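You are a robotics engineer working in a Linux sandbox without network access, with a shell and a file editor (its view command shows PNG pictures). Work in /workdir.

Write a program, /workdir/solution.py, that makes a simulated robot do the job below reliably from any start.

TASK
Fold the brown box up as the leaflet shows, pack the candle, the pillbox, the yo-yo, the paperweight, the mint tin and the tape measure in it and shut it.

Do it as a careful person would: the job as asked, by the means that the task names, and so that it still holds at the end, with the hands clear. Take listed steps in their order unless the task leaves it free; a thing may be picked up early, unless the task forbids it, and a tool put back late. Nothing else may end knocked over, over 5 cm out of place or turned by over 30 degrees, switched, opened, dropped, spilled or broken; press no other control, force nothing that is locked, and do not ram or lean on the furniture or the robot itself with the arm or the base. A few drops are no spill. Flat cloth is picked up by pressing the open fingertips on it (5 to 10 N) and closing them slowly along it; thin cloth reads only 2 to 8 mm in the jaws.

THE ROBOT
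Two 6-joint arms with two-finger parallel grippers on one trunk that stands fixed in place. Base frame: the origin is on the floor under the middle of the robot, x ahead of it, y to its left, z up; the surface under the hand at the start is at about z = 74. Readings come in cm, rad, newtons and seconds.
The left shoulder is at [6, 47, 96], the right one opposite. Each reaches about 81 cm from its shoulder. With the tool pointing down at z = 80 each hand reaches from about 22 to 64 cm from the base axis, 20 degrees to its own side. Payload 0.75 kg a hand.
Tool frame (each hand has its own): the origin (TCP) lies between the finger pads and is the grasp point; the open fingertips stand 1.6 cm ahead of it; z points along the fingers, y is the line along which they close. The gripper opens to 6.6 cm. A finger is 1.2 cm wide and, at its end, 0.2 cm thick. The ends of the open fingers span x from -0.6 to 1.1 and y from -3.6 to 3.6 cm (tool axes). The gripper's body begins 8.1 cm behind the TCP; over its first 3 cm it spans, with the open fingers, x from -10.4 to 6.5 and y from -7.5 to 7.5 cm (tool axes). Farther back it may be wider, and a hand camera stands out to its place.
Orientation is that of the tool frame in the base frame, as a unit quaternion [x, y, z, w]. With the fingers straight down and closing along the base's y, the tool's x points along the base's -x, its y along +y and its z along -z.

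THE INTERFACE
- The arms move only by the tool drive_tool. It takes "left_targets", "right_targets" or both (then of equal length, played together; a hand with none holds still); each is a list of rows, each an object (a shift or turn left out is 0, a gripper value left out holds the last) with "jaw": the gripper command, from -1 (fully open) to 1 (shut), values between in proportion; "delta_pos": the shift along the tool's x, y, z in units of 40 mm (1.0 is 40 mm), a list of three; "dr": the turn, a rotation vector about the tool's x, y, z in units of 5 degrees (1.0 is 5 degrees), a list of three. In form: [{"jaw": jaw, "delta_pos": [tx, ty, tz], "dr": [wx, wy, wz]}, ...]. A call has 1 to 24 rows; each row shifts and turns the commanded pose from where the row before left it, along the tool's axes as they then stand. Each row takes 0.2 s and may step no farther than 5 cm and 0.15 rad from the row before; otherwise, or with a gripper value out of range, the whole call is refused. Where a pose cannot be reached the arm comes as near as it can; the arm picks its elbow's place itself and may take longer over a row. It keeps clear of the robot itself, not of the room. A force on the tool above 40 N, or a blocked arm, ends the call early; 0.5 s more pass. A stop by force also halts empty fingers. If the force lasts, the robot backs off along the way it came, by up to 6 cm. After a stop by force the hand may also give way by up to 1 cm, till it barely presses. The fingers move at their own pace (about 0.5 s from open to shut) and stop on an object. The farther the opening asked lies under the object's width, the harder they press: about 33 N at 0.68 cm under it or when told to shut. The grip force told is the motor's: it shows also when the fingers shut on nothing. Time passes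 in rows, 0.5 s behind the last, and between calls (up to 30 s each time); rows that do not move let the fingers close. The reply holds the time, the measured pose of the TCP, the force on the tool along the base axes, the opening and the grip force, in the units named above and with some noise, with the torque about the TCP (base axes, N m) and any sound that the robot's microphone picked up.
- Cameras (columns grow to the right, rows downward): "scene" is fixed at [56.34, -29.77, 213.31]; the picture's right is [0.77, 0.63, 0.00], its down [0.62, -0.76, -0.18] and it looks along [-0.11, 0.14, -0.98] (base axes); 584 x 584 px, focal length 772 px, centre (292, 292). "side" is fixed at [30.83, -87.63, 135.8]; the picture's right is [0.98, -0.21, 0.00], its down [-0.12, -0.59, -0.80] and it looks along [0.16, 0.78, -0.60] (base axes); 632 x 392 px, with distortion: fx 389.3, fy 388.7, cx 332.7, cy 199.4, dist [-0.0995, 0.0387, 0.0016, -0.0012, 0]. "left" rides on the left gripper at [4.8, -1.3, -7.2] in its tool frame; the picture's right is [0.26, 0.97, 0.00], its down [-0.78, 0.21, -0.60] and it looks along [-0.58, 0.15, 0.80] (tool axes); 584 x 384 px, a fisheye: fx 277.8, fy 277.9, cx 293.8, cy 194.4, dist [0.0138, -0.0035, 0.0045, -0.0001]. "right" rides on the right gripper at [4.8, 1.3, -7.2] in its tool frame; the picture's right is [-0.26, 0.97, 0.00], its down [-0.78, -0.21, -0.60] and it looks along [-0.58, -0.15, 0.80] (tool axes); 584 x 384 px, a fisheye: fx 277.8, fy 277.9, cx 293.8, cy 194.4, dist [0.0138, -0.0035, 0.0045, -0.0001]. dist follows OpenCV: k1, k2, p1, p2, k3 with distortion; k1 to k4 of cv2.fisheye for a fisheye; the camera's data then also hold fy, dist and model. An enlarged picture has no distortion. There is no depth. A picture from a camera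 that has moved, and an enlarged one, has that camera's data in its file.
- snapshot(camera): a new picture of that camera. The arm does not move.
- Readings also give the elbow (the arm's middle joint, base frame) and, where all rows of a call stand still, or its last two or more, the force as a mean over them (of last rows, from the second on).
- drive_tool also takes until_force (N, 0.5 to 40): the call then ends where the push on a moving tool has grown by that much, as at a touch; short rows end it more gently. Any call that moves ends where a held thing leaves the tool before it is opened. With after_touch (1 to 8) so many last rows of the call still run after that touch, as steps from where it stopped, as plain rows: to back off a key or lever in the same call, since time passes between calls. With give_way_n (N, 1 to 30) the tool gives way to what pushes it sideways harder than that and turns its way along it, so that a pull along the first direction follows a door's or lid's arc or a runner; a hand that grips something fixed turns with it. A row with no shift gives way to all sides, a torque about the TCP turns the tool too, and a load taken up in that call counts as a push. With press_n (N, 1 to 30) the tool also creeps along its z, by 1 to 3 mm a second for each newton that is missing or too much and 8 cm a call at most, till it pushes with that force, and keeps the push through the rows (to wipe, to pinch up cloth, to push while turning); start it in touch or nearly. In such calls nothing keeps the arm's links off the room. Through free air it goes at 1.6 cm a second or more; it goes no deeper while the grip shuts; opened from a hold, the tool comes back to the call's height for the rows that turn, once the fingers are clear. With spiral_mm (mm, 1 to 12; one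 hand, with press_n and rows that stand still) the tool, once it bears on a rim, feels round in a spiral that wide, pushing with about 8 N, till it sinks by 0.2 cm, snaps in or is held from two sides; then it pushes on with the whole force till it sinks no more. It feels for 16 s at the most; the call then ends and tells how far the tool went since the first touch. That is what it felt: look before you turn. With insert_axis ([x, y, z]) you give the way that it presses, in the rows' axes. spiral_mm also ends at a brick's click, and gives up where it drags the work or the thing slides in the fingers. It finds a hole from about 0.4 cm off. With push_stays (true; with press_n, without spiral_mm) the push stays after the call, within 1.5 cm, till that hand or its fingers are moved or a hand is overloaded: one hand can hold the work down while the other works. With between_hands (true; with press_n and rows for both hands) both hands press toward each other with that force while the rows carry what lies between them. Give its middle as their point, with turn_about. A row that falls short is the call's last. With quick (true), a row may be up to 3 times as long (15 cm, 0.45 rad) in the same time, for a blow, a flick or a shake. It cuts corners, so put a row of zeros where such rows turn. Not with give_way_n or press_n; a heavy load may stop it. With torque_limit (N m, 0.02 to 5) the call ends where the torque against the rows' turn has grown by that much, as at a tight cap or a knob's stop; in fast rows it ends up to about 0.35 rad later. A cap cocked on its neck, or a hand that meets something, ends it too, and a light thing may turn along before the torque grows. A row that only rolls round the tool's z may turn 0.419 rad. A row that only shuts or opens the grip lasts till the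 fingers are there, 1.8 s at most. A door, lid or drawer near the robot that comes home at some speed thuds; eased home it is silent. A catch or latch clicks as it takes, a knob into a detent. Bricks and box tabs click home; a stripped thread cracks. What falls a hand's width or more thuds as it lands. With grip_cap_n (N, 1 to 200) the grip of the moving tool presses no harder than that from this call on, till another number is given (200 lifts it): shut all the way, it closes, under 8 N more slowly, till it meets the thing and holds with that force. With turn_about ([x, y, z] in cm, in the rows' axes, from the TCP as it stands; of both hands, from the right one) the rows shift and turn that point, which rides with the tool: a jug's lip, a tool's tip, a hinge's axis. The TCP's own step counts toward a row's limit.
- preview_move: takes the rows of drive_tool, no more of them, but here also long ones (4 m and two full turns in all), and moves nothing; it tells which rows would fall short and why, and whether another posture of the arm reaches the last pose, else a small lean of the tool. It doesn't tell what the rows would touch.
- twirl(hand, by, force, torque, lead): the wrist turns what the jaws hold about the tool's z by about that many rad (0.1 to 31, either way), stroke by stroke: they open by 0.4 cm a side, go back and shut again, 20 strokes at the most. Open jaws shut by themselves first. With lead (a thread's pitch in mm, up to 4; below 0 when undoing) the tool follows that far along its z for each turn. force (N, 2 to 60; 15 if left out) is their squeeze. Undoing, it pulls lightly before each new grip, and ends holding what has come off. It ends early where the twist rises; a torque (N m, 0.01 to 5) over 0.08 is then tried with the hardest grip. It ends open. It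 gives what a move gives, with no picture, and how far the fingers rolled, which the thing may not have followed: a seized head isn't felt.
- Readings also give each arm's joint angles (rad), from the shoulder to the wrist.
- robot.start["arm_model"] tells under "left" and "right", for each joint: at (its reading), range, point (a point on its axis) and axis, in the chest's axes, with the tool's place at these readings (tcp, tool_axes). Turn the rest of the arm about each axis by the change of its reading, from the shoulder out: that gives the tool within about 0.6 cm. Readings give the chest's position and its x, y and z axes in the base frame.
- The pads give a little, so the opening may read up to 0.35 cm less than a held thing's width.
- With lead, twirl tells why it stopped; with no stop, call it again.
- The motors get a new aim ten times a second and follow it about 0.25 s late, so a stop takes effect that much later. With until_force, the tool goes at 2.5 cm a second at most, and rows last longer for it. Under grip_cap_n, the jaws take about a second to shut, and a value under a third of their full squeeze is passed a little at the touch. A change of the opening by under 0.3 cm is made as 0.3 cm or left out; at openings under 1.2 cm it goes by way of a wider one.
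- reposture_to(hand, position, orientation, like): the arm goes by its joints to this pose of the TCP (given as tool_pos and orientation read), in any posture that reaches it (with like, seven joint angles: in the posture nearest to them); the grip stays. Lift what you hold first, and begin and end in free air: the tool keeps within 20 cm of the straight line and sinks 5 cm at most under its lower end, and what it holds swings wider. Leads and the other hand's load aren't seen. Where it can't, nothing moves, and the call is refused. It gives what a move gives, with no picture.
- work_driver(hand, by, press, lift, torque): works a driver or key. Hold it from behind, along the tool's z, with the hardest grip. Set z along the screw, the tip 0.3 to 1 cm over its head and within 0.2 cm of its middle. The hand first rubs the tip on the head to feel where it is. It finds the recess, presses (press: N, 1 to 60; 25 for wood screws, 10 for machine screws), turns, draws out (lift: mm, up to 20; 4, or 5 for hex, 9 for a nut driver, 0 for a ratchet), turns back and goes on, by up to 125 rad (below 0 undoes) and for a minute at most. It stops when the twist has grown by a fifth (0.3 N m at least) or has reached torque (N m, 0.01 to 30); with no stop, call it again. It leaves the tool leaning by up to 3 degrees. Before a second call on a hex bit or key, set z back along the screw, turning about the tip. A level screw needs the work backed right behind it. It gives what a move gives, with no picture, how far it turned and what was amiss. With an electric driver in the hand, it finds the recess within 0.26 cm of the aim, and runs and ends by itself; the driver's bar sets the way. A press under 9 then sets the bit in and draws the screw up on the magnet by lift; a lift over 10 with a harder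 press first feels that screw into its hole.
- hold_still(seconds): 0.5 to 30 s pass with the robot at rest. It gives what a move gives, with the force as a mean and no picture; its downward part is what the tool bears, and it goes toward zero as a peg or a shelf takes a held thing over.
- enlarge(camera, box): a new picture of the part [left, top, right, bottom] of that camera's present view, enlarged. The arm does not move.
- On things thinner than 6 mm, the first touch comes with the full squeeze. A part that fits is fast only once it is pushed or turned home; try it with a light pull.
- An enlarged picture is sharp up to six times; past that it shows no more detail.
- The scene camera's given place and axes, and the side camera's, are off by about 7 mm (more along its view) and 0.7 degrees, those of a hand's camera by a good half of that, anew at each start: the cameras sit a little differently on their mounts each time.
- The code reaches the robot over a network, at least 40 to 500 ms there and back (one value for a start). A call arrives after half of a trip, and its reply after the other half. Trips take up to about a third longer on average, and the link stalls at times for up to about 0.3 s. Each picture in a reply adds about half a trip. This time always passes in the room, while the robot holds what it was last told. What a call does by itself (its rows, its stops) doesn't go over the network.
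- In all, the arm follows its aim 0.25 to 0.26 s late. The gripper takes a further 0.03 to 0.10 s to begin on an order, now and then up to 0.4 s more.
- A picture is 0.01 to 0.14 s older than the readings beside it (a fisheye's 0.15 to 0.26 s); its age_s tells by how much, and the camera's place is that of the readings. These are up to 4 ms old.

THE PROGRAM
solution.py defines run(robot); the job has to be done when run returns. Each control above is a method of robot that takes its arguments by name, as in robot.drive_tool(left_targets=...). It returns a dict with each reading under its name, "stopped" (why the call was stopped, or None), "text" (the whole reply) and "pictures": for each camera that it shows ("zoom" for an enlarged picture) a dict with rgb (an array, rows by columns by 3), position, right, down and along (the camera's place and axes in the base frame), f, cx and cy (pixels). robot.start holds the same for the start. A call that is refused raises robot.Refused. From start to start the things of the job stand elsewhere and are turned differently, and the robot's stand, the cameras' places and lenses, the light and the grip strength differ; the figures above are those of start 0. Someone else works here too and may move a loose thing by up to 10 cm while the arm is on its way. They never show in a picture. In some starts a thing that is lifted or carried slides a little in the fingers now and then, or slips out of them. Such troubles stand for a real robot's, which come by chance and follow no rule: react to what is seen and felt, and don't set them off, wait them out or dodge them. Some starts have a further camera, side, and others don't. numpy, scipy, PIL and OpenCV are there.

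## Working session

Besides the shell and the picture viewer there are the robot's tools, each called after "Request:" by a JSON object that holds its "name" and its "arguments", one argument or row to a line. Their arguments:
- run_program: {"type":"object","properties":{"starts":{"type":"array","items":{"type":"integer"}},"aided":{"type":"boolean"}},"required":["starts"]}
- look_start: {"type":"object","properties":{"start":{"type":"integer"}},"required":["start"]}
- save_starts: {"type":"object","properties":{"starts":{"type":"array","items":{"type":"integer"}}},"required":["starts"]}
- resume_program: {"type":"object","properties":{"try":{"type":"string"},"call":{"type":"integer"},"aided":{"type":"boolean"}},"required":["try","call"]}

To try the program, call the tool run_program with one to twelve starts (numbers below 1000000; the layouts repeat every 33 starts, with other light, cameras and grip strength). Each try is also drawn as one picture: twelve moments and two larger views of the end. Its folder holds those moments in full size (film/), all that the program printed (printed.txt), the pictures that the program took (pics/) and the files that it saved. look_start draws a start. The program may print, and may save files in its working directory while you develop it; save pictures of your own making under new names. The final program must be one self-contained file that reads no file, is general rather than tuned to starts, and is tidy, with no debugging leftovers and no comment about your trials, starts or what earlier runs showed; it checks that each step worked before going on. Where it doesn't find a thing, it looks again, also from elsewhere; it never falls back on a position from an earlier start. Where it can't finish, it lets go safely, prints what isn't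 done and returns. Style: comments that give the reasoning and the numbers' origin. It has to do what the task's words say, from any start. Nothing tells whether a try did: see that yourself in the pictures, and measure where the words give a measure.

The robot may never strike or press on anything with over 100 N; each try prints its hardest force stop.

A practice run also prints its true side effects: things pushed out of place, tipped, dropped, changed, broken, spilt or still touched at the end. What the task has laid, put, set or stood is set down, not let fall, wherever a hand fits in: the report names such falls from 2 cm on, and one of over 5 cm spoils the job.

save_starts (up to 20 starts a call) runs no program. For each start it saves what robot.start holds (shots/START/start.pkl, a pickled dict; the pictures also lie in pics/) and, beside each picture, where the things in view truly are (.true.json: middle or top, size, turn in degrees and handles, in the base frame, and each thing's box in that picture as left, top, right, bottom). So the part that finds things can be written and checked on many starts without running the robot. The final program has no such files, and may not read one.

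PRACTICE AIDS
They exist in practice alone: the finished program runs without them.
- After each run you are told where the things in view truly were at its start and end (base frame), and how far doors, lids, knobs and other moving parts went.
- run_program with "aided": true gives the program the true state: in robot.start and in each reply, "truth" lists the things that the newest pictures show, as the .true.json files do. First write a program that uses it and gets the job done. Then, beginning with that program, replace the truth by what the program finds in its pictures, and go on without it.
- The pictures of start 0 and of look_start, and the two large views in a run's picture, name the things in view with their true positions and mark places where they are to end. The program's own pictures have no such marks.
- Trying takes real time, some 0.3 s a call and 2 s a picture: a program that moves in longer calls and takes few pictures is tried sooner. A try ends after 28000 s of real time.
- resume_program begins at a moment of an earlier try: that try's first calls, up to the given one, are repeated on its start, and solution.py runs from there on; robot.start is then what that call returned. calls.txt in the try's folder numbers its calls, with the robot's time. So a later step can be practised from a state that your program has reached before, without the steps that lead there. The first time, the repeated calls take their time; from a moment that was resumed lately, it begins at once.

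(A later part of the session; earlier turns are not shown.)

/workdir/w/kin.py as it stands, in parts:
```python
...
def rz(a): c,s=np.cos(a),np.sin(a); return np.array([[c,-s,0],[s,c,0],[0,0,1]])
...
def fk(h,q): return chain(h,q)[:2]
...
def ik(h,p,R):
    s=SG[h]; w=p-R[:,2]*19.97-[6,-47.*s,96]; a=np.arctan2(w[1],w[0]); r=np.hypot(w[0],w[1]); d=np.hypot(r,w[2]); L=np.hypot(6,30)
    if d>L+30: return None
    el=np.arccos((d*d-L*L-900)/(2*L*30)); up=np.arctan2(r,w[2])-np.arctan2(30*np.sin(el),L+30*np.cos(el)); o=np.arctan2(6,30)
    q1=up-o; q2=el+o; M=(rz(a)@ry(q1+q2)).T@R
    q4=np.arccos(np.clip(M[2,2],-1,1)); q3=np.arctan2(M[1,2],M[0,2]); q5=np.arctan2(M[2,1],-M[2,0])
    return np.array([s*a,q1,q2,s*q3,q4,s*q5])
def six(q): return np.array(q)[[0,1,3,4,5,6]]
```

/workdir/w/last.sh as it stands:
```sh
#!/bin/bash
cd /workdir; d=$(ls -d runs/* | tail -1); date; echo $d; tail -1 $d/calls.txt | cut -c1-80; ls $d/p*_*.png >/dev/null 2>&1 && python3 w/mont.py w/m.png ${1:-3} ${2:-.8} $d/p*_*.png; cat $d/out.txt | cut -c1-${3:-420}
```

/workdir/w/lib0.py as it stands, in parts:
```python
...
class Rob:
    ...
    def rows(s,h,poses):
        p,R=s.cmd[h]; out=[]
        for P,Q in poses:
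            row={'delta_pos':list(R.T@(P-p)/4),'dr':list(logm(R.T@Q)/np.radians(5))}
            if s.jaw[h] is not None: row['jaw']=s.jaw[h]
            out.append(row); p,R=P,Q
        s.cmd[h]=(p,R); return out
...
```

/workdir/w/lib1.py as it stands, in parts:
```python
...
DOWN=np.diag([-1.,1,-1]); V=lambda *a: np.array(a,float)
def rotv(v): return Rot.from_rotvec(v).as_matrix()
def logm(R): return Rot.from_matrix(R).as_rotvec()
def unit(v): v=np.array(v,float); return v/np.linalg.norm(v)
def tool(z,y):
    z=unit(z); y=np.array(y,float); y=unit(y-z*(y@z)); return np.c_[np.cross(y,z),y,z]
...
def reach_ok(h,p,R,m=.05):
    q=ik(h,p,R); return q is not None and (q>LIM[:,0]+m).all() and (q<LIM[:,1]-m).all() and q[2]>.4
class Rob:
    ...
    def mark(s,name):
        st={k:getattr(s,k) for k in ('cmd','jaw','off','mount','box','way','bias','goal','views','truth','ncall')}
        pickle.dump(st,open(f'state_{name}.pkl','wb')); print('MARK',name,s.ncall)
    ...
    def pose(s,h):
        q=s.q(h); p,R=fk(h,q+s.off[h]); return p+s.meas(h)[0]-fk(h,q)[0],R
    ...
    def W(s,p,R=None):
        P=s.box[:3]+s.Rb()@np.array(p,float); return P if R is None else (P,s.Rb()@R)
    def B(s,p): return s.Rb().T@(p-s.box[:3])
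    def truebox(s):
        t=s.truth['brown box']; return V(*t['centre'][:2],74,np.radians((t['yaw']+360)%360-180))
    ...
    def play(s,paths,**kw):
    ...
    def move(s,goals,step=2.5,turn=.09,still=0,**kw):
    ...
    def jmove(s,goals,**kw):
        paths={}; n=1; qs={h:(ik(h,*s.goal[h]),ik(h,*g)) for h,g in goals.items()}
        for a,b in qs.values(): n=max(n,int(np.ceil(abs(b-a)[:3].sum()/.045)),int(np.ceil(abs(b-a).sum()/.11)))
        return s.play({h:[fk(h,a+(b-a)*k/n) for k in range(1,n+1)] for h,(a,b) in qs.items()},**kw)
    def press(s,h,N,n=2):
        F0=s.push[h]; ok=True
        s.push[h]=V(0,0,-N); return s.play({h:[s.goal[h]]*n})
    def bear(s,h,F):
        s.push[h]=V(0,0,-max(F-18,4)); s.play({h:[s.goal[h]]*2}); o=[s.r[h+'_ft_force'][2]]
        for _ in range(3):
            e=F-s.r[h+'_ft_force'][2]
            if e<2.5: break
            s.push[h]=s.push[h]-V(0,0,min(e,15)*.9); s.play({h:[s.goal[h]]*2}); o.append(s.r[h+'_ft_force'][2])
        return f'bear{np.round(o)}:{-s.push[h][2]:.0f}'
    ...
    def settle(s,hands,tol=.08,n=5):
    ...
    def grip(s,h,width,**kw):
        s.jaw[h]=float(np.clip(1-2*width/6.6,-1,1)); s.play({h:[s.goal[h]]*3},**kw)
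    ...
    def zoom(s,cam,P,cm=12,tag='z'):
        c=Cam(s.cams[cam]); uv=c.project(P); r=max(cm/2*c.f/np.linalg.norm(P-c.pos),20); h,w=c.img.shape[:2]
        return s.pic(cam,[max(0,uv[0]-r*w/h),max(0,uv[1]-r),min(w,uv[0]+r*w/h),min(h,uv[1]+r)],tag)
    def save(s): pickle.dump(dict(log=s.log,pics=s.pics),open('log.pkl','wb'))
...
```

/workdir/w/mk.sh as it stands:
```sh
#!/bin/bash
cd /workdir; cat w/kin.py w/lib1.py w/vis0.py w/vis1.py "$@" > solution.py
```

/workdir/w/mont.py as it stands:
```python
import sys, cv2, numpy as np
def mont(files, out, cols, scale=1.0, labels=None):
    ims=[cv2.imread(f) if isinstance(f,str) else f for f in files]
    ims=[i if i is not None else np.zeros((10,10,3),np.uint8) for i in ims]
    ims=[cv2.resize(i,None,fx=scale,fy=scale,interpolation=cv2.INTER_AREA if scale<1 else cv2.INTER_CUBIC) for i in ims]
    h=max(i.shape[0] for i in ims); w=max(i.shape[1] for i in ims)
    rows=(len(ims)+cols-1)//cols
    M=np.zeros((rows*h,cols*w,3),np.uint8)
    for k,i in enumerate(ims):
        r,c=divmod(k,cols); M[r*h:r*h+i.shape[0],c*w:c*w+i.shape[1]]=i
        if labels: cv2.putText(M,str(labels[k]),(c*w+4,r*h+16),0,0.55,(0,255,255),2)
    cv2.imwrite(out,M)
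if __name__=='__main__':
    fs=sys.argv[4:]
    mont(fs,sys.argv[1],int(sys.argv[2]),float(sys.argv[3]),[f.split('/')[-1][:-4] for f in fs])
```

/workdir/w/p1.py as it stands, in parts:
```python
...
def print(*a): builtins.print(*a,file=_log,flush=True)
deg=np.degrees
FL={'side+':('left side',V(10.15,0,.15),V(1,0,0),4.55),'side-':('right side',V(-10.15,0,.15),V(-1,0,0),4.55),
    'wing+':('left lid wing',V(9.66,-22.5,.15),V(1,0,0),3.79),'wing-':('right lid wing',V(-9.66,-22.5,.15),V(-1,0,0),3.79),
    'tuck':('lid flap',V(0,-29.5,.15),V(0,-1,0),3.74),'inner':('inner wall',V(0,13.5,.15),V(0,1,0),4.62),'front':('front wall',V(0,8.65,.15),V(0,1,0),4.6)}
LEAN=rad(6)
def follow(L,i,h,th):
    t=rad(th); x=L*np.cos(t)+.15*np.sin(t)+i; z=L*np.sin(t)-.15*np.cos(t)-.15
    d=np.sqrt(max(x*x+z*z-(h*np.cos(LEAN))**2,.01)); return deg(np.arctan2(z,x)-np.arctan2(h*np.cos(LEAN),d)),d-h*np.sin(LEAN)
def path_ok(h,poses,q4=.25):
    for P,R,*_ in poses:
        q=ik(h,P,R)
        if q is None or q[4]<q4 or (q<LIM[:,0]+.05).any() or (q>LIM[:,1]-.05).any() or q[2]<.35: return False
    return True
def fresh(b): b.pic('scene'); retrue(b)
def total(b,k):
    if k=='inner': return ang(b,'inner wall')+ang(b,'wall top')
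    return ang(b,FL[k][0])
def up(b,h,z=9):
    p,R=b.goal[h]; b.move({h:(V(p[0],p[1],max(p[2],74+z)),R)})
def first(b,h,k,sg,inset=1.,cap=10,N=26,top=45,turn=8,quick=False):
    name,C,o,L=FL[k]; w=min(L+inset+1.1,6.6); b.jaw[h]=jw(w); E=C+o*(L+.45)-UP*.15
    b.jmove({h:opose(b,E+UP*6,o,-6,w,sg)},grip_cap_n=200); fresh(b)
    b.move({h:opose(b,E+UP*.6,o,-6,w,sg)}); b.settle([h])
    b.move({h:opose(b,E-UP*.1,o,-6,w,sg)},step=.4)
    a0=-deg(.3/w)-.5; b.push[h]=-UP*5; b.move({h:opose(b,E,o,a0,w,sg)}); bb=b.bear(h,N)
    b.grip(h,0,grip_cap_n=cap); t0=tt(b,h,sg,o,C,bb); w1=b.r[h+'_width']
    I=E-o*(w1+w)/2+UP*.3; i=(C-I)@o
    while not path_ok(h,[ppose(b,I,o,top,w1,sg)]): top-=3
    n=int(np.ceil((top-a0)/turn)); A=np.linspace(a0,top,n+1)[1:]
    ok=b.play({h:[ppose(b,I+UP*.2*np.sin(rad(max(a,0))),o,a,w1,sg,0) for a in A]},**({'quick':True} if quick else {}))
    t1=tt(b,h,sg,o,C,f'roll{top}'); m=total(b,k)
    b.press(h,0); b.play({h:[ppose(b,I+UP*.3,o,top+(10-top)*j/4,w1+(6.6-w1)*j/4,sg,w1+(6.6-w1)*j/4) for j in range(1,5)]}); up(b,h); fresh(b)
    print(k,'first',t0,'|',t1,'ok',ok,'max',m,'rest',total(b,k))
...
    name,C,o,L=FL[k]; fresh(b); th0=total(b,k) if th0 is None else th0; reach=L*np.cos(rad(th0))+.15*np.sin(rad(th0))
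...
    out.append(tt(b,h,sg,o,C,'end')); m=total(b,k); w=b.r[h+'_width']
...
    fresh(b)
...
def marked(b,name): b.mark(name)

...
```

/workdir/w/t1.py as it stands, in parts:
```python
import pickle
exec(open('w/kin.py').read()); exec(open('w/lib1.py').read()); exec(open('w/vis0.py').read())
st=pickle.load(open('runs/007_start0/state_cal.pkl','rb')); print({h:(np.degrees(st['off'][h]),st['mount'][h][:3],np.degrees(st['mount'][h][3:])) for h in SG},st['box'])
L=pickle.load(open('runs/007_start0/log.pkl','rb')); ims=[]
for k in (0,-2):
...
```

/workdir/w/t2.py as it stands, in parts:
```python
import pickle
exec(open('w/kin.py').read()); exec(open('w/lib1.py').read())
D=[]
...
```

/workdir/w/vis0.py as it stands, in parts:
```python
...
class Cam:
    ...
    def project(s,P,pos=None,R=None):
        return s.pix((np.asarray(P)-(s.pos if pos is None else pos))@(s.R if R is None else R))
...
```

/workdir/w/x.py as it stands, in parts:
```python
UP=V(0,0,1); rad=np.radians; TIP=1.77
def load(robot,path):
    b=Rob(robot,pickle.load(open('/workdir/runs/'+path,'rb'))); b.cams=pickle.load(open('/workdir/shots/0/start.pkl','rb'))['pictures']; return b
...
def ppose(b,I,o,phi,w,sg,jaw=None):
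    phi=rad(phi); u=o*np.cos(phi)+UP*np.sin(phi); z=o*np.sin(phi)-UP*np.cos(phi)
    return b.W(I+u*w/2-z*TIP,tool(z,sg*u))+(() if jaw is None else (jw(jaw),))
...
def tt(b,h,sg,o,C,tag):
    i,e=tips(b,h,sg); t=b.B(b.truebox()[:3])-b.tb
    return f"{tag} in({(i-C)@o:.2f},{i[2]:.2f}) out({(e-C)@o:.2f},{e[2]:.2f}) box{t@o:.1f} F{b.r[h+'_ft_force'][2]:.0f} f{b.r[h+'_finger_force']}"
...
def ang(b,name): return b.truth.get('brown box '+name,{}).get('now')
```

```bash
cd /workdir && python3 - <<'E'
s=open('w/p1.py').read()
a=s.index("def pinch("); z=s.index("def marked")
s=s[:a]+'''def contact(L,i,th,phi):
    t=rad(th); a=rad(phi); u=V(np.cos(a),np.sin(a)); n=V(-u[1],u[0]); e=V(np.cos(t),np.sin(t)); A=V(.15*e[1]+i,-.15*e[0]-.15); E=A+L*e
    w=E@u-max(E@n,0)*np.tan(LEAN)
    if A@n<0 and e@n>1e-3: w=max(w if E@n>0 else 0,(A-e*(A@n)/(e@n))@u)
    return w,E@n
def lean(b,pose,t,I):
    P,R,*j=pose; c=b.W(I); Q=rotv(R[:,1]*rad(t)); return (c+Q@(P-c),Q@R,*j)
def pinch(b,h,k,sg,cap=10,N=26,top=48,imax=3.9,th0=None,end=170,hold=False):
    name,C,o,L=FL[k]; fresh(b); th0=total(b,k) if th0 is None else th0; reach=L*np.cos(rad(th0))+.15*np.sin(rad(th0))
    i=min(imax,6.6-.5-reach); I=C-o*i+UP*.15; b.jaw[h]=-1
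    for tl in (0,10,-10,18,-18):
        pp=lambda a,w,j=None,z=0:lean(b,ppose(b,I+UP*(z+.15*np.sin(rad(a))+.6*abs(np.sin(rad(tl)))),o,a,w,sg,j),tl*sg,I)
        if path_ok(h,[pp(a,w) for w in (1,5) for a in np.linspace(0,top,8)]): break
    hh=min(contact(L,i,th0,0)[1],2.2)/np.cos(LEAN); plan=[]; a=0
    for th in np.linspace(th0,end,int((end-th0)/5)+2):
        a=min(top,max(a,follow(L,i,hh,min(th,125))[0])); w=contact(L,i,th,a)[0]
        if w<.5 or a==top and th-a<42 and th<95: break
        plan.append((th,a,w))
    a0,w0=plan[0][1:]
    b.jmove({h:pp(a0,6.6,z=6)},grip_cap_n=200)
    b.move({h:pp(a0,6.6,z=.5)}); b.settle([h],.12,2)
    b.push[h]=-UP*5; b.move({h:pp(a0,6.6)}); bb=b.bear(h,N)
    b.play({h:[pp(a0,w,w-.8*j/3) for j,w in enumerate(np.linspace(6.6,w0,4)) if j]},grip_cap_n=cap); out=[tt(b,h,sg,o,C,f'{bb} grip{total(b,k):.0f}')]
    for j in range(1,len(plan),6):
        ok=b.play({h:[pp(a,w,max(w-(.8 if th<100 else .3),0)) for th,a,w in plan[j:j+6]]},grip_cap_n=cap if plan[j][0]<100 else 20); th,al,w=plan[j:j+6][-1]
        out.append(f'{th:.0f}/{total(b,k):.0f} a{al:.0f} w{w:.1f}/{b.r[h+"_width"]} f{b.r[h+"_finger_force"]}')
        if not ok or b.r[h+'_width']>w+.4: break
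    out.append(tt(b,h,sg,o,C,'end')); m=total(b,k); w=b.r[h+'_width']
    if not hold:
        b.press(h,0); b.play({h:[pp(al+(15-al)*j/8,w+(6.6-w)*j/8,w+(6.6-w)*j/8,.2) for j in range(1,9)]}); up(b,h); fresh(b)
    print(k,f'i{i:.1f} tl{tl}',' | '.join(out),'max',m,'rest',total(b,k))
def home(b,h,new=V(41,-17,74,0),at=(0,0),force=False):
    fresh(b)
    if not force and np.linalg.norm(b.box[:2]-new[:2])<1.5: return
    new=new.copy(); new[3]=b.box[3]; b.jaw[h]=-1; pose=lambda z:b.W(V(*at,z+TIP),DOWN)
    b.jmove({h:pose(8)}); b.move({h:pose(.3)},step=1.5); b.bear(h,22); b.box=new; b.move({h:pose(.3)},step=1,turn=.04); b.press(h,0); up(b,h); fresh(b); print('home',b.box)
'''+s[z:]
s=s.replace("top=30,turn=8","top=45,turn=8").replace("cap=10,N=28","cap=10,N=26")
open('w/p1.py','w').write(s)
E
cat > w/e8.py <<'E'
def main(robot):
    b=load(robot,'022_start0/state_a.pkl'); h='right'; fresh(b)
    for k,sg in (('side+',-1),('side-',1),('wing-',1),('wing+',-1),('tuck',-1)):
        for n in range(5):
            home(b,h)
            if total(b,k)<5: first(b,h,k,sg)
            elif total(b,k)<83: pinch(b,h,k,sg)
        if k=='side-': b.mark('sides')
    b.mark('b')
E
w/mk.sh w/x.py w/p1.py w/e8.py
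```

```text
(no output)
```

Request:
{"name": "resume_program", "arguments": {
  "try": "022_start0",
  "call": 214,
  "aided": true
}}

```text
start 0: the program ran to its end; ended at 757 s after 315 calls; force stops 4, the hardest at 40 N; side effects: none; picture: runs/024_start0/film.png
truly, at the start (base frame, cm): brown box middle [41.4, -15.2, 74.1], turned -172.0 degrees; candle middle [34.2, 22.2, 76.2], turned -90.0 degrees; brown box inside top [41.5, -15.3, 74.3], turned -172.0 degrees; pillbox middle [34.2, 13.2, 75.8], turned -90.0 degrees; yo-yo middle [43.2, 22.1, 76.2], turned -90.0 degrees; paperweight middle [43.2, 13.1, 75.9], turned -90.0 degrees; mint tin middle [52.2, 22.1, 75.7], turned -90.0 degrees; tape measure middle [51.9, 13.1, 75.7], turned -90.0 degrees; blue kit board middle [43.2, 17.6, 74.4], turned -90.0 degrees; brown box right front ear middle [27.7, -5.7, 74.1], turned to -0.0 degrees (shut 90.0, open 0.0); brown box wall top middle [39.7, -1.8, 74.1], turned to -0.0 degrees (shut 90.0, open 0.0); brown box front wall middle [40.0, -4.3, 74.1], turned to -0.0 degrees (shut 90.0, open 0.0); brown box inner wall middle [39.3, 0.8, 74.1], turned to 0.0 degrees (shut 90.0, open 0.0); brown box right side middle [29.1, -16.8, 74.1], turned to 0.0 degrees (shut 90.0, open 0.0); brown box left front ear middle [52.3, -2.4, 74.1], turned to -0.0 degrees (shut 90.0, open 0.0); brown box right back ear middle [30.6, -27.6, 74.1], turned to 0.0 degrees (shut 90.0, open 0.0)
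truly, at the end (base frame, cm): brown box middle [41.4, -16.1, 74.2], turned -168.0 degrees; candle middle [34.2, 22.2, 76.2], turned -90.0 degrees; brown box inside top [41.4, -16.3, 74.3], turned -168.0 degrees; pillbox middle [34.2, 13.2, 75.8], turned -90.0 degrees; yo-yo middle [43.2, 22.1, 76.2], turned -90.0 degrees; paperweight middle [43.2, 13.1, 75.9], turned -90.0 degrees; mint tin middle [52.2, 22.1, 75.7], turned -90.0 degrees; tape measure middle [51.9, 13.1, 75.7], turned -90.0 degrees; brown box lid flap middle [47.4, -44.9, 76.0], turned to 92.9 degrees (shut 90.0, open 0.0); brown box lid middle [45.7, -37.0, 74.1], turned to 0.0 degrees (shut 90.0, open 0.0); brown box left lid wing middle [55.4, -35.3, 75.9], turned to 85.8 degrees (shut 90.0, open 0.0); brown box right lid wing middle [36.4, -39.2, 75.9], turned to 93.9 degrees (shut 90.0, open 0.0); blue kit board middle [43.2, 17.6, 74.4], turned -90.0 degrees; brown box back wall middle [43.6, -26.8, 74.2], turned to -0.0 degrees (shut 90.0, open 0.0); brown box left back ear middle [54.3, -24.4, 76.3], turned to -12.8 degrees (shut 90.0, open 0.0); brown box right back ear middle [32.9, -28.9, 76.3], turned to -12.4 degrees (shut 90.0, open 0.0)
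truly, parts that move: brown box right front ear turns from 90 (shut) to 0 (open) degrees: -0 at the start, -32.9 to -0 on the way, -12.2 at the end; brown box wall top turns from 90 (shut) to 0 (open) degrees: -0 at the start, -0 to 7 on the way, 7 at the end; brown box front wall turns from 90 (shut) to 0 (open) degrees: -0 at the start, -0 to 0.1 on the way, 0 at the end; brown box inner wall turns from 90 (shut) to 0 (open) degrees: 0 at the start, -1.3 to 0 on the way, -1.2 at the end; brown box right side turns from 90 (shut) to 0 (open) degrees: 0 at the start, 0 to 149.5 on the way, 85.9 at the end; brown box left front ear turns from 90 (shut) to 0 (open) degrees: -0 at the start, -36.6 to -0 on the way, -12.8 at the end; brown box right back ear turns from 90 (shut) to 0 (open) degrees: 0 at the start, -33.4 to 0 on the way, -12.4 at the end; brown box left side turns from 90 (shut) to 0 (open) degrees: 15.7 at the start, 15.7 to 148.8 on the way, 82.6 at the end
```

```bash
cd /workdir && w/last.sh
```

```text
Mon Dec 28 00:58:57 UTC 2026
runs/024_start0
529 756.8 s snapshot
  ! stops so far: 1, the hardest at 40 N
side+ i1.7 tl0 bear[14. 22. 23. 26.]:25 grip17 in(-1.75,0.32) out(4.24,0.28) box0.0 F27 f9.4 | 46/48 a22 w5.6/5.59 f8.9 | 75/76 a44 w5.0/4.55 f7.5 | end in(-1.33,0.55) out(1.91,3.74) box0.0 F21 f7.5 max 76.3 rest 37.1
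home [ 40.68 -16.57  74.     0.14]
side+ i2.4 tl0 bear[12. 19. 23. 27.]:29 grip38 in(-2.39,0.31) out(3.45,0.52) box0.0 F27 f8.2 | 66/75 a20 w5.2/4.62 f3.8 | 96/106 a38 w4.1/3.37 f0.1 | 126/131 a48 w2.3/1.85 f0.1 | 155/145 a48 w1.1/1.26 f18.0 | 165/148 a48 w0.7/1.15 f16.9 | end in(-2.24,0.50) out(-1.47,1.35) box0.0 F26 f16.9 max 148.0 rest 83.2
  ! stops so far: 2, the hardest at 40 N
  ! stopped in row 6 (right hand): the force on the tool passed its limit at 40 N (the readings are from after the stop); the commanded pose is now the measured one
STOP stopped in row 6 (right hand): the force on the tool passed its limit at 40 N (the readings are from after the stop); the commanded pose is now the measured one
  ! stopped in row 1 (right hand): the held thing left the tool; the commanded pose is now the measured one
STOP stopped in row 1 (right hand): the held thing left the tool; the commanded pose is now the measured one
side- i1.7 tl0 bear[ 9. 19. 20. 24.]:33 grip17 in(-1.78,0.26) out(4.36,0.23) box0.1 F24 f9.7 | 46/48 a22 w5.6/5.7 f9.2 | 75/63 a44 w5.0/4.18 f0.0 | end in(-1.58,0.67) out(1.46,3.55) box-1.5 F-1 f0.0 max 63.3 rest 37.7
  ! stops so far: 3, the hardest at 40 N
  ! stopped in row 4 (right hand): the force on the tool passed its limit at 40 N (the readings are from after the stop); the commanded pose is now the measured one
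STOP stopped in row 4 (right hand): the force on the tool passed its limit at 40 N (the readings are from after the stop); the commanded pose is now the measured one
side- i2.4 tl0 bear[13. 20. 23. 25.]:27 grip43 in(-2.43,0.27) out(3.33,0.57) box-0.0 F24 f4.7 | 67/80 a21 w5.2/4.37 f0.1 | 96/111 a38 w4.1/3.03 f0.0 | 126/135 a48 w2.3/1.81 f0.0 | 155/143 a48 w1.1/1.44 f17.0 | end in(-2.44,0.49) out(-1.48,1.56) box-0.0 F-0 f17.0 max 143.2 rest 78.8
home [ 41.68 -17.27  74.     0.14]
side- i3.9 tl0 bear[15. 24.]:18 grip90 in(-3.84,0.37) out(1.07,2.22) box0.1 F17 f0.1 | 107/116 a32 w4.3/3.74 f0.1 | 136/142 a35 w2.8/2.52 f3.9 | 165/148 a35 w1.3/1.33 f12.3 | 170/150 a35 w1.0/1.11 f11.8 | end in(-3.53,0.90) out(-2.62,1.54) box-0.6 F32 f11.8 max 149.5 rest 86.2
home [ 41.58 -17.27  74.     0.12]
MARK sides 344
  ! stops so far: 4, the hardest at 40 N
STOP stopped in row 6 (right hand): the force on the tool passed its limit at 40 N (the readings are from after the stop); the commanded pose is now the measured one
wing- i2.5 tl0 bear[10. 16. 21. 24.]:34 grip21 in(-2.56,0.24) out(3.58,0.25) box0.0 F26 f9.6 | 49/51 a17 w5.5/5.59 f7.4 | 78/73 a34 w4.7/4.88 f1.8 | end in(-2.50,0.39) out(1.84,2.62) box0.0 F3 f1.8 max 73.3 rest 36.0
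  ! stops so far: 5, the hardest at 40 N
STOP stopped in row 6 (right hand): the force on the tool passed its limit at 40 N (the readings are from after the stop); the commanded pose is now the measured one
wing- i2.9 tl0 bear[10. 15. 21. 26.]:36 grip49 in(-3.22,0.24) out(2.55,0.19) box0.0 F24 f6.0 | 66/85 a15 w5.1/4.44 f0.1 | 96/120 a28 w3.9/3.07 f0.1 | 125/134 a35 w2.5/2.55 f0.5 | end in(-3.19,0.47) out(-1.05,1.86) box0.0 F4 f0.5 max 133.7 rest 74.2
home [ 41.88 -17.37  74.     0.19]
wing- i3.9 tl0 bear[14. 24.]:19 grip88 in(-3.67,0.31) out(0.87,1.37) box0.1 F18 f0.0 | 103/113 a21 w4.0/3.66 f0.1 | 132/138 a22 w3.1/2.89 f1.4 | 160/163 a22 w2.0/1.66 f0.0 | 170/172 a22 w1.3/0.93 f0.0 | end in(-3.52,0.35) out(-2.65,0.70) box0.1 F21 f0.0 max 172.0 rest 94.1
wing+ first bear[11. 19. 24.]:28 in(-0.91,0.30) out(3.93,0.03) box0.3 F24 f8.0 | roll27 in(-0.74,0.33) out(2.13,1.69) box0.4 F27 f0.2 ok True max 5.6 rest 5.6
home [ 41.98 -17.37  74.     0.21]
  ! stopped in row 2 (right hand): the held thing left the tool; the commanded pose is now the measured one
STOP stopped in row 2 (right hand): the held thing left the tool; the commanded pose is now the measured one
wing+ i2.3 tl-18 bear[12. 20. 23. 24.]:29 grip6 in(-2.23,0.36) out(3.65,0.31) box0.0 F28 f8.3 | 35/36 a19 w5.8/5.59 f9.0 | 65/65 a38 w5.2/4.51 f8.0 | 75/70 a45 w4.9/4.18 f4.6 | end in(-1.32,0.57) out(1.62,3.54) box0.1 F19 f4.6 max 69.9 rest 35.2
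wing+ i2.9 tl-18 bear[14. 20. 24.]:24 grip36 in(-2.87,0.36) out(2.83,0.30) box0.1 F26 f9.0 | 65/69 a15 w5.1/4.77 f8.1 | 95/105 a28 w3.9/3.18 f0.1 | 125/129 a37 w2.5/2.15 f0.2 | 155/156 a37 w1.4/1.11 f0.3 | 170/158 a37 w0.7/0.93 f20.1 | end in(-2.56,0.53) out(-1.82,1.09) box0.1 F17 f20.1 max 157.8 rest 85.8
  ! stopped in row 6 (right hand): the held thing left the tool; the commanded pose is now the measured one
STOP stopped in row 6 (right hand): the held thing left the tool; the commanded pose is now the measured one
tuck i2.5 tl0 bear[ 9. 18. 22. 26.]:32 grip16 in(-2.34,0.26) out(3.58,0.24) box0.0 F28 f7.4 | 46/46 a18 w5.6/5.48 f7.8 | 76/77 a36 w4.8/4.62 f7.6 | 105/108 a48 w3.6/3.26 f0.1 | end in(-2.27,0.51) out(-0.05,2.90) box0.0 F3 f0.1 max 108.2 rest 59.8
tuck i3.9 tl0 bear[10. 22. 23. 24.]:28 grip74 in(-3.87,0.32) out(1.38,1.00) box0.1 F23 f0.3 | 89/102 a17 w4.8/4.07 f0.3 | 117/128 a21 w3.6/3.26 f3.2 | 146/151 a21 w2.7/2.41 f0.5 | 170/172 a21 w1.3/0.96 f0.5 | end in(-3.61,0.37) out(-2.71,0.72) box0.1 F24 f0.5 max 172.0 rest 92.9
MARK b 529
```

```bash
cd /workdir
cat > w/p2.py <<'E'
EAR={(1,1):'left front ear',(-1,1):'right front ear',(1,-1):'left back ear',(-1,-1):'right back ear'}
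def allowed(b,h,poses):
    p,R=b.cmd[h]; rows=[]
    for P,Q,*_ in poses:
        q=ik(h,P,Q); P,Q=fk(h,q-b.off[h]); rows.append({'delta_pos':list(R.T@(P-p)/4),'dr':list(logm(R.T@Q)/rad(5))}); p,R=P,Q
    r=b.robot.preview_move(**{h+'_targets':rows}); b.ncall+=1; return r['text']
def ear(b,h,sx,sy,N=18,end=140,r=3.2,P=(-2.9,2.0),roll=5):
    name=EAR[sx,sy]; fresh(b); th0=ang(b,name); ts=ang(b,'left side' if sx>0 else 'right side')
    C=V(10.15*sx,8.3*sy,.3); A=V(0,sy,0); Bv=V(-sx,0,0); I=C+A*P[0]+Bv*P[1]; out=1.5/np.tan(rad(ts))
    def tip(th,gap):
        t=rad(th); d=V(r*np.cos(t)+gap*np.sin(t),r*np.sin(t)-gap*np.cos(t)-out)-P; w=np.linalg.norm(d); return (A*d[0]+Bv*d[1])/w,w
    plan=[tip(th0,1.5)]+[tip(th,.15+.5*max(0,np.cos(rad(th+20)))) for th in np.linspace(th0,end,int((end-th0)/8)+2)]
    best=None
    for sg in (1,-1):
        ps=[ppose(b,I,o,roll,min(w,6.6),sg) for o,w in plan]
        if path_ok(h,ps):
            q5=np.array([ik(h,*p)[5] for p in ps]); c=abs(q5).max()+5*(abs(np.diff(q5)).max()>1)
            if best is None or c<best[0]: best=c,sg
    sg=best[1]; pp=lambda j,z=0,m=0:ppose(b,I+UP*z,plan[j][0],roll,min(plan[j][1],6.6),sg,min(plan[j][1],6.6)-m)
    b.jaw[h]=pp(0)[2]; b.jmove({h:pp(0,7)[:2]},grip_cap_n=200); b.move({h:pp(0,.5)[:2]}); b.settle([h],.15,2)
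    b.push[h]=-UP*5; b.move({h:pp(0)[:2]}); L=[b.bear(h,N)]
    for j in range(1,len(plan),5):
        js=range(j,min(j+5,len(plan))); ok=b.play({h:[pp(k,0,.1) for k in js]},grip_cap_n=15); t=b.truebox()
        L.append(f"{ang(b,name):.0f} w{plan[js[-1]][1]:.1f}/{b.r[h+'_width']} f{b.r[h+'_finger_force']} F{b.r[h+'_ft_force'][2]:.0f} box{b.B(t[:3])[:2].round(1)}{deg(t[3]-b.box[3]):.0f}")
        if not ok: break
    b.press(h,0); o,w=plan[-1]; o2=unit(o+Bv*0+A*.8)
    b.play({h:[ppose(b,I+UP*(.3+j*.9),unit(o+(o2-o)*j/6),roll,w+(5-w)*j/6,sg,w+(5-w)*j/6) for j in range(1,7)]}); up(b,h); fresh(b)
    print(name,'sg',sg,' | '.join(L),'rest',ang(b,name),'side',ts,ang(b,'left side' if sx>0 else 'right side'))
def chain3(b): return np.array([ang(b,n) for n in('front wall','wall top','inner wall')])
E
cat > w/e9.py <<'E'
def main(robot):
    b=load(robot,'024_start0/state_b.pkl'); h='right'; fresh(b)
    print(allowed(b,h,[(V(30,-17,78),DOWN),(V(24,-17,76),rz(1.57)@DOWN),(V(20,-17,76),rz(1.57)@DOWN),(V(30,-17,78),DOWN)]))
    for sx,sy in EAR:
        home(b,h); ear(b,h,sx,sy)
    b.zoom('side',b.W(V(0,0,2)),26,'e'); b.mark('ears')
    for n in range(4):
        if total(b,'inner')<3: first(b,h,'inner',1)
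        elif total(b,'inner')<74: pinch(b,h,'inner',1,N=22,end=160); print(chain3(b))
    b.zoom('side',b.W(V(0,8,2)),20,'L'); b.mark('L')
E
w/mk.sh w/x.py w/p1.py w/p2.py w/e9.py
```

```text
(no output)
```

Request:
{"name": "resume_program", "arguments": {
  "try": "024_start0",
  "call": 529,
  "aided": true
}}

```text
start 0: the program ran to its end; ended at 974 s after 158 calls; force stops 5, the hardest at 40 N; side effects: none; picture: runs/025_start0/film.png
truly, at the start (base frame, cm): brown box middle [41.4, -15.2, 74.1], turned -172.0 degrees; candle middle [34.2, 22.2, 76.2], turned -90.0 degrees; brown box inside top [41.5, -15.3, 74.3], turned -172.0 degrees; pillbox middle [34.2, 13.2, 75.8], turned -90.0 degrees; yo-yo middle [43.2, 22.1, 76.2], turned -90.0 degrees; paperweight middle [43.2, 13.1, 75.9], turned -90.0 degrees; mint tin middle [52.2, 22.1, 75.7], turned -90.0 degrees; tape measure middle [51.9, 13.1, 75.7], turned -90.0 degrees; blue kit board middle [43.2, 17.6, 74.4], turned -90.0 degrees; brown box right front ear middle [27.7, -5.7, 74.1], turned to -0.0 degrees (shut 90.0, open 0.0); brown box wall top middle [39.7, -1.8, 74.1], turned to -0.0 degrees (shut 90.0, open 0.0); brown box front wall middle [40.0, -4.3, 74.1], turned to -0.0 degrees (shut 90.0, open 0.0); brown box inner wall middle [39.3, 0.8, 74.1], turned to 0.0 degrees (shut 90.0, open 0.0); brown box right side middle [29.1, -16.8, 74.1], turned to 0.0 degrees (shut 90.0, open 0.0); brown box left front ear middle [52.3, -2.4, 74.1], turned to -0.0 degrees (shut 90.0, open 0.0); brown box right back ear middle [30.6, -27.6, 74.1], turned to 0.0 degrees (shut 90.0, open 0.0)
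truly, at the end (base frame, cm): brown box middle [42.2, -18.0, 74.2], turned -165.0 degrees; candle middle [34.2, 22.2, 76.2], turned -90.0 degrees; brown box inside top [42.2, -18.2, 74.3], turned -165.0 degrees; pillbox middle [34.2, 13.2, 75.8], turned -90.0 degrees; yo-yo middle [43.2, 22.1, 76.2], turned -90.0 degrees; paperweight middle [43.2, 13.1, 75.9], turned -90.0 degrees; mint tin middle [52.2, 22.1, 75.7], turned -90.0 degrees; tape measure middle [51.9, 13.1, 75.7], turned -90.0 degrees; brown box inner wall middle [38.6, -5.2, 77.0], turned to 1.5 degrees (shut 90.0, open 0.0); brown box wall top middle [38.7, -5.3, 74.5], turned to 84.9 degrees (shut 90.0, open 0.0); brown box front wall middle [39.3, -7.5, 74.1], turned to 0.1 degrees (shut 90.0, open 0.0); brown box right front ear middle [32.4, -11.4, 76.7], turned to 76.4 degrees (shut 90.0, open 0.0); brown box left front ear middle [50.7, -4.1, 75.5], turned to 1.1 degrees (shut 90.0, open 0.0); brown box right side middle [32.1, -20.8, 76.4], turned to 82.6 degrees (shut 90.0, open 0.0); blue kit board middle [43.2, 17.6, 74.4], turned -90.0 degrees; brown box left side middle [53.7, -14.8, 75.5], turned to 37.0 degrees (shut 90.0, open 0.0)
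truly, parts that move: brown box right front ear turns from 90 (shut) to 0 (open) degrees: -0 at the start, -32.9 to 144.5 on the way, 76.4 at the end; brown box wall top turns from 90 (shut) to 0 (open) degrees: -0 at the start, -0 to 154.4 on the way, 84.9 at the end; brown box front wall turns from 90 (shut) to 0 (open) degrees: -0 at the start, -0.1 to 4 on the way, 0.1 at the end; brown box inner wall turns from 90 (shut) to 0 (open) degrees: 0 at the start, -1.3 to 12.8 on the way, 1.5 at the end; brown box right side turns from 90 (shut) to 0 (open) degrees: 0 at the start, 0 to 149.5 on the way, 82.6 at the end; brown box left front ear turns from 90 (shut) to 0 (open) degrees: -0 at the start, -36.6 to 1.3 on the way, 1.1 at the end; brown box right back ear turns from 90 (shut) to 0 (open) degrees: 0 at the start, -33.4 to 126.4 on the way, 67.2 at the end; brown box left side turns from 90 (shut) to 0 (open) degrees: 15.7 at the start, 11.1 to 148.8 on the way, 37 at the end
```

```bash
cd /workdir && w/last.sh 2 1
```

```text
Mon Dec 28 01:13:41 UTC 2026
runs/025_start0
687 974.3 s enlarge
right hand would fall short: row 2, 3, 4 (row 2: the arm would meet the robot's body; short by 1.3 cm and 0.314 rad; another posture of the arm reaches the last pose)
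  ! stops so far: 5, the hardest at 40 N
left front ear sg 1 bear[24.]:4 | 1 w6.4/6.33 f0.7 F22 box[-3.2  0.8]-4 | 1 w4.9/4.77 f0.2 F22 box[-3.3  0.9]-4 | 1 w3.0/2.85 f0.1 F19 box[-3.3  1. ]-4 | 1 w0.9/0.85 f0.1 F21 box[-3.3  1. ]-4 | 1 w0.5/0.41 f0.1 F22 box[-3.4  1. ]-4 rest 1.3 side 82.6 41.4
  ! stops so far: 6, the hardest at 40 N
  ! stopped in row 2 (right hand): the force on the tool passed its limit at 40 N (the readings are from after the stop); the commanded pose is now the measured one
STOP stopped in row 2 (right hand): the force on the tool passed its limit at 40 N (the readings are from after the stop); the commanded pose is now the measured one
home [ 36.98 -16.47  74.     0.16]
right front ear sg 1 bear[28.]:4 | 23 w6.3/6.25 f1.7 F25 box[0.8 0.7]0 | 77 w4.9/4.88 f2.0 F26 box[0.9 0.8]-1 | 121 w3.0/2.92 f1.7 F18 box[0.9 1. ]-1 | 144 w0.9/1.41 f15.3 F17 box[0.9 1.3]1 | 134 w0.5/0.93 f15.6 F16 box[1.2 2.2]13 rest 76.6 side 85.6 80.2
home [ 40.18 -15.27  74.     0.44]
left back ear sg -1 bear[17.]:4 | -2 w6.6/6.55 f0.0 F16 box[ 0.2 -0. ]-1 | -3 w4.6/4.48 f0.1 F15 box[ 0.4 -0.2]-1 | -3 w2.4/2.26 f0.0 F15 box[ 0.5 -0.5]-2 | -3 w1.5/1.55 f0.1 F14 box[ 0.4 -0.6]-2 rest -3.2 side 42.9 35.9
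  ! stopped in row 3 (right hand): the held thing left the tool; the commanded pose is now the measured one
STOP stopped in row 3 (right hand): the held thing left the tool; the commanded pose is now the measured one
right back ear sg -1 bear[12. 16.]:9 | 19 w6.4/6.22 f0.0 F13 box[0.7 0.2]0 | 61 w4.9/4.77 f0.0 F13 box[0.7 0.2]1 | 96 w3.0/2.81 f0.1 F15 box[0.6 0.1]1 | 126 w0.9/0.81 f8.1 F10 box[0.6 0.1]-1 | 92 w0.6/0.52 f0.1 F1 box[0.7 1.1]-7 rest 67.2 side 80.2 82.4
MARK ears 618
  ! stopped in row 6 (right hand): the held thing left the tool; the commanded pose is now the measured one
STOP stopped in row 6 (right hand): the held thing left the tool; the commanded pose is now the measured one
inner i1.5 tl0 bear[11. 17. 21.]:18 grip6 in(-1.43,0.32) out(4.45,0.28) box-0.1 F22 f8.9 | 36/36 a23 w5.8/5.66 f9.4 | 66/54 a47 w5.3/4.59 f4.3 | end in(-0.68,0.58) out(2.47,3.92) box-0.6 F1 f4.3 max 53.699999999999996 rest 18.2
[ 0.  18.8 -0.6]
inner i1.7 tl0 bear[10. 17. 21.]:20 grip18 in(-1.50,0.33) out(4.27,0.32) box0.0 F19 f8.0 | 48/47 a21 w5.6/5.44 f7.5 | 77/65 a44 w4.9/4.29 f5.8 | 82/68 a47 w4.8/4.29 f10.1 | end in(-0.67,0.58) out(2.22,3.74) box-0.5 F15 f10.1 max 68.3 rest 26.8
[ 0.  27.1 -0.3]
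inner i1.9 tl0 bear[10. 17. 19. 23.]:22 grip27 in(-1.92,0.33) out(3.93,0.29) box0.0 F22 f9.0 | 56/57 a20 w5.4/5.33 f9.4 | 86/84 a41 w4.5/4.4 f5.5 | 116/81 a48 w2.8/3.89 f8.9 | end in(-1.02,0.51) out(1.54,3.44) box-0.8 F22 f8.9 max 80.9 rest 38.9
[ 0.1 38.1  0.8]
inner i2.4 tl0 bear[10. 17. 19. 23.]:21 grip39 in(-2.36,0.33) out(3.61,0.73) box0.1 F23 f9.1 | 68/79 a22 w5.3/4.51 f2.8 | 97/107 a39 w4.1/3.29 f0.0 | 126/129 a48 w2.3/1.92 f0.0 | 155/154 a48 w1.1/0.89 f3.7 | 160/153 a48 w0.9/0.78 f21.1 | end in(-2.00,0.44) out(-1.47,1.01) box0.2 F22 f21.1 max 153.4 rest 86.4
[ 0.1 84.9  1.5]
MARK L 687
```

View /workdir/w/m.png

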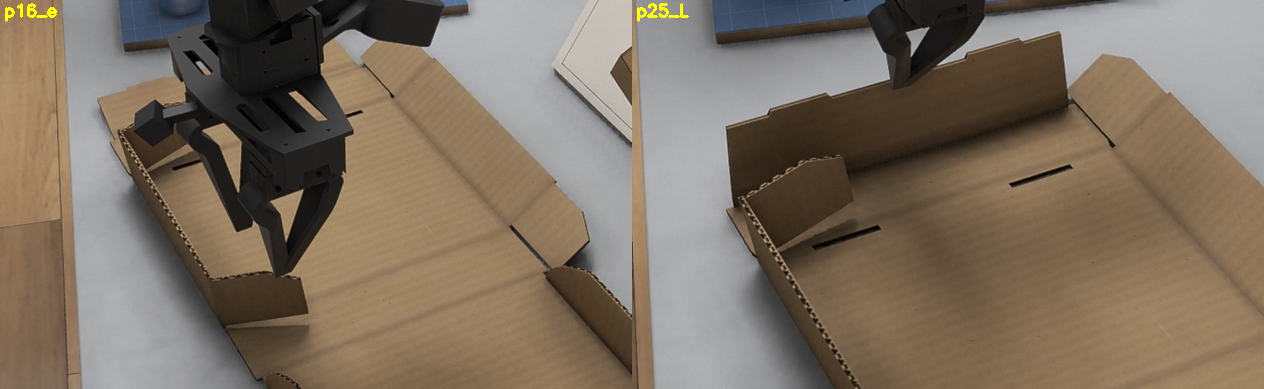

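View /workdir/runs/025_start0/film.png

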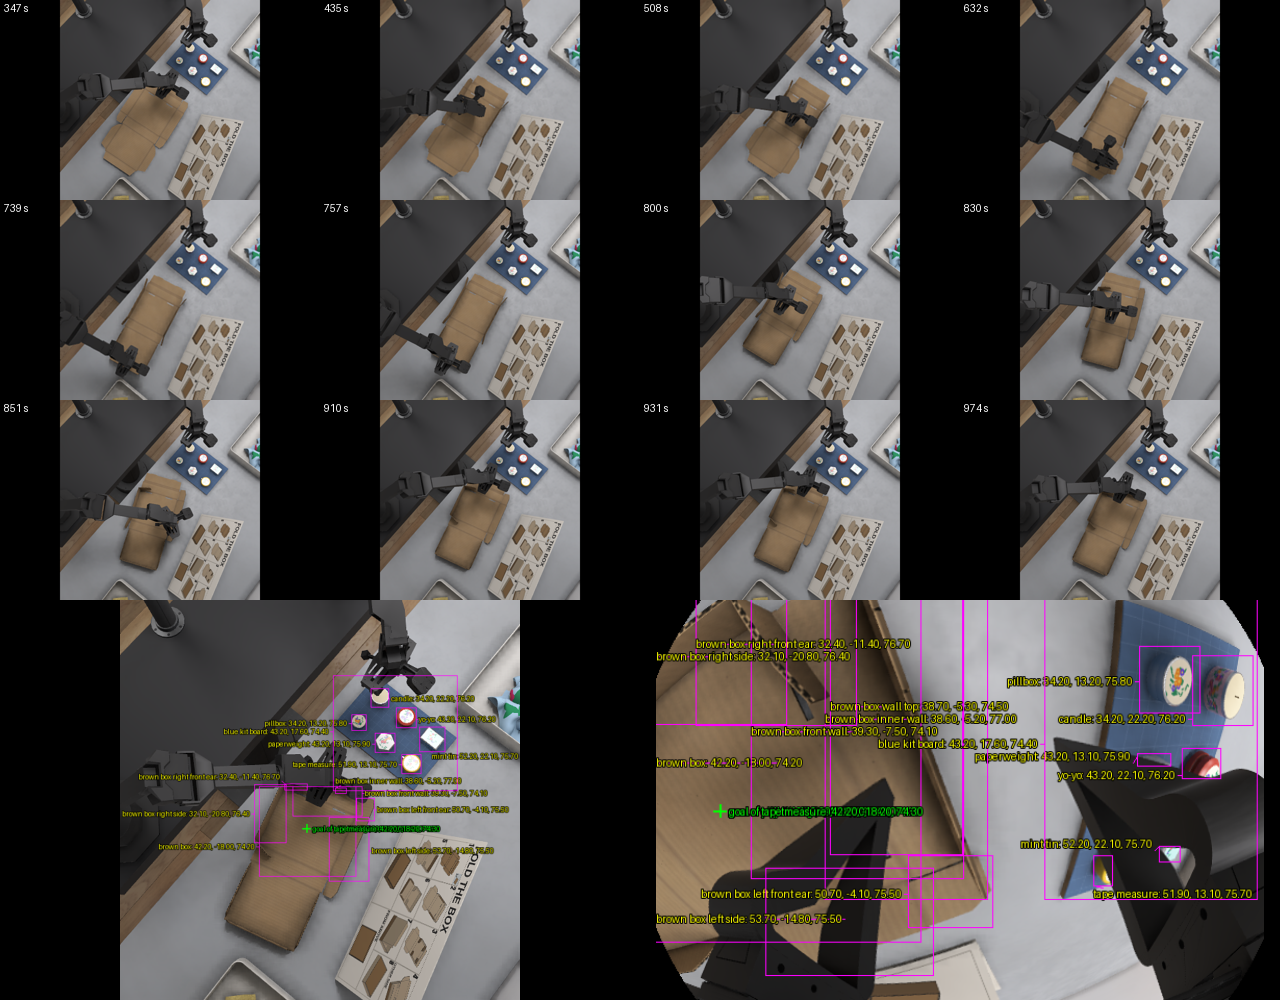

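```bash
cd /workdir && ls runs/007_start0/*.png && python3 - <<'E'
import pickle
exec(open('w/kin.py').read()); exec(open('w/lib1.py').read()); exec(open('w/vis0.py').read())
import sys; sys.path.insert(0,'w'); from mont import mont
L=pickle.load(open('runs/007_start0/log.pkl','rb'))['pics']; ims=[]
for p in [p for p in L if p['tag']=='f' and p['cam']=='side'][:2]:
    c=Cam(p['p']); P,R=fk('right',six(p['r']['right_joint angles'])+p['off']['right']); v=R.T@(P-c.pos); print(v/np.linalg.norm(v))
    ax=0 if abs(v[1])>abs(v[0]) else 1
    U,Z=np.meshgrid(np.arange(-7,7,1/40),np.arange(-10,4,1/40)); X=np.zeros(U.shape+(3,)); X[...,ax]=U; X[...,2]=Z
    if ax==0: X[...,1]=-3.3*np.sign(v[1])
    uv=c.project(P+X@R.T).astype(np.float32); im=cv2.remap(cv2.convertScaleAbs(c.img[...,::-1],alpha=1.7),uv[...,0],uv[...,1],cv2.INTER_LINEAR)
    for k in range(15): cv2.line(im,(k*40,0),(k*40,560),(0,255,255) if k==7 else (0,120,0),1); cv2.line(im,(0,k*40),(560,k*40),(0,255,255) if k==10 else (0,120,0),1)
    cv2.putText(im,'xy'[ax],(5,20),0,.8,(0,0,255),2); ims.append(im)
mont(ims,'w/m.png',2,1)
E
```

```text
runs/007_start0/film.png
runs/007_start0/p17_f.png
runs/007_start0/p18_f.png
runs/007_start0/p19_f.png
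runs/007_start0/p20_f.png
runs/007_start0/p21_f.png
runs/007_start0/p22_f.png
[-0.07  0.75  0.65]
[-0.75  0.06  0.66]
```

View /workdir/w/m.png

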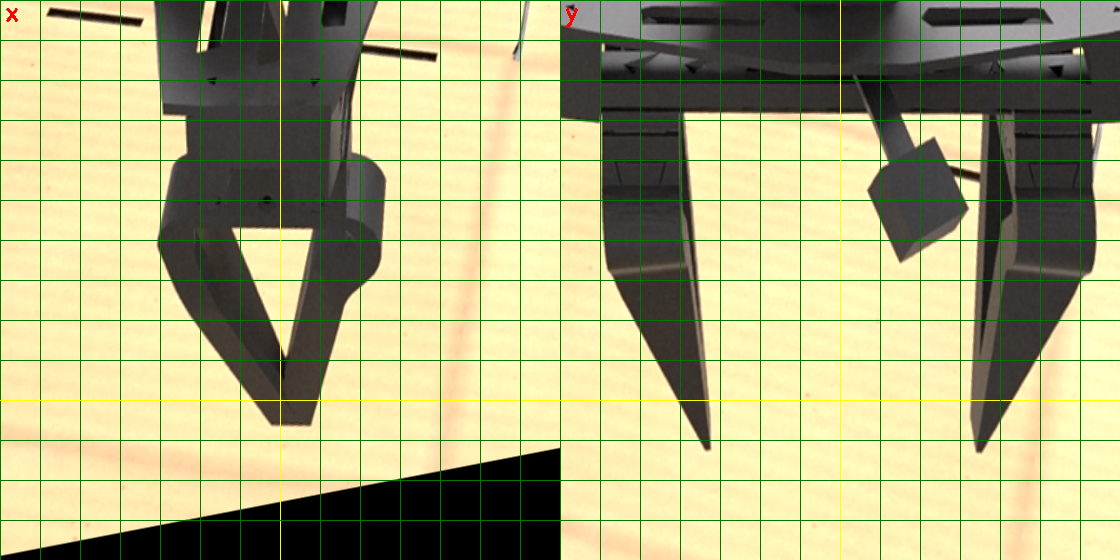

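```bash
cd /workdir && cat > w/e10.py <<'E'
def main(robot):
    b=load(robot,'024_start0/state_b.pkl'); h='right'; b.jaw[h]=-1; up(b,h,14)
    c=Cam(b.cams['side']); P=V(44,-28,90); v=unit(P-c.pos); z=unit(-UP+v*v[2]); r=np.cross(v,z)
    for y in (v,r):
        for s in (1,-1):
            if reach_ok(h,P,tool(z,s*y)) and abs(ik(h,P,tool(z,s*y))[5])<2.6: break
        b.jmove({h:(P,tool(z,s*y))}); b.settle([h]); b.zoom('side',P-z*5,22,'f')
    b.grip(h,0); b.zoom('side',P-z*2,12,'f'); b.save()
E
w/mk.sh w/x.py w/p1.py w/p2.py w/e10.py; cat > w/fing.py <<'E'
import pickle,glob
exec(open('w/kin.py').read()); exec(open('w/lib1.py').read()); exec(open('w/vis0.py').read())
import sys; sys.path.insert(0,'w'); from mont import mont
L=pickle.load(open(sorted(glob.glob('runs/*'))[-1]+'/log.pkl','rb'))['pics']; ims=[]
for p in [p for p in L if p['tag']=='f' and p['cam']=='side'][:2]:
    c=Cam(p['p']); P,R=fk('right',six(p['r']['right_joint angles'])+p['off']['right']); v=R.T@(P-c.pos); print(v/np.linalg.norm(v))
    ax=0 if abs(v[1])>abs(v[0]) else 1
    U,Z=np.meshgrid(np.arange(-11,9,1/32),np.arange(-17,4,1/32)); X=np.zeros(U.shape+(3,)); X[...,ax]=U; X[...,2]=Z
    if ax==0: X[...,1]=-3.8*np.sign(v[1])
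    uv=c.project(P+X@R.T).astype(np.float32); im=cv2.remap(cv2.convertScaleAbs(c.img[...,::-1],alpha=1.5),uv[...,0],uv[...,1],cv2.INTER_LINEAR)
    for k in range(22): cv2.line(im,(k*32,0),(k*32,700),(0,0,255) if k==11 else (0,120,0),1); cv2.line(im,(0,k*32),(700,k*32),(0,0,255) if k==17 else (0,120,0),1)
    cv2.putText(im,'xy'[ax],(5,20),0,.8,(0,0,255),2); ims.append(im)
mont(ims,'w/m.png',2,1)
E
```

```text
(no output)
```

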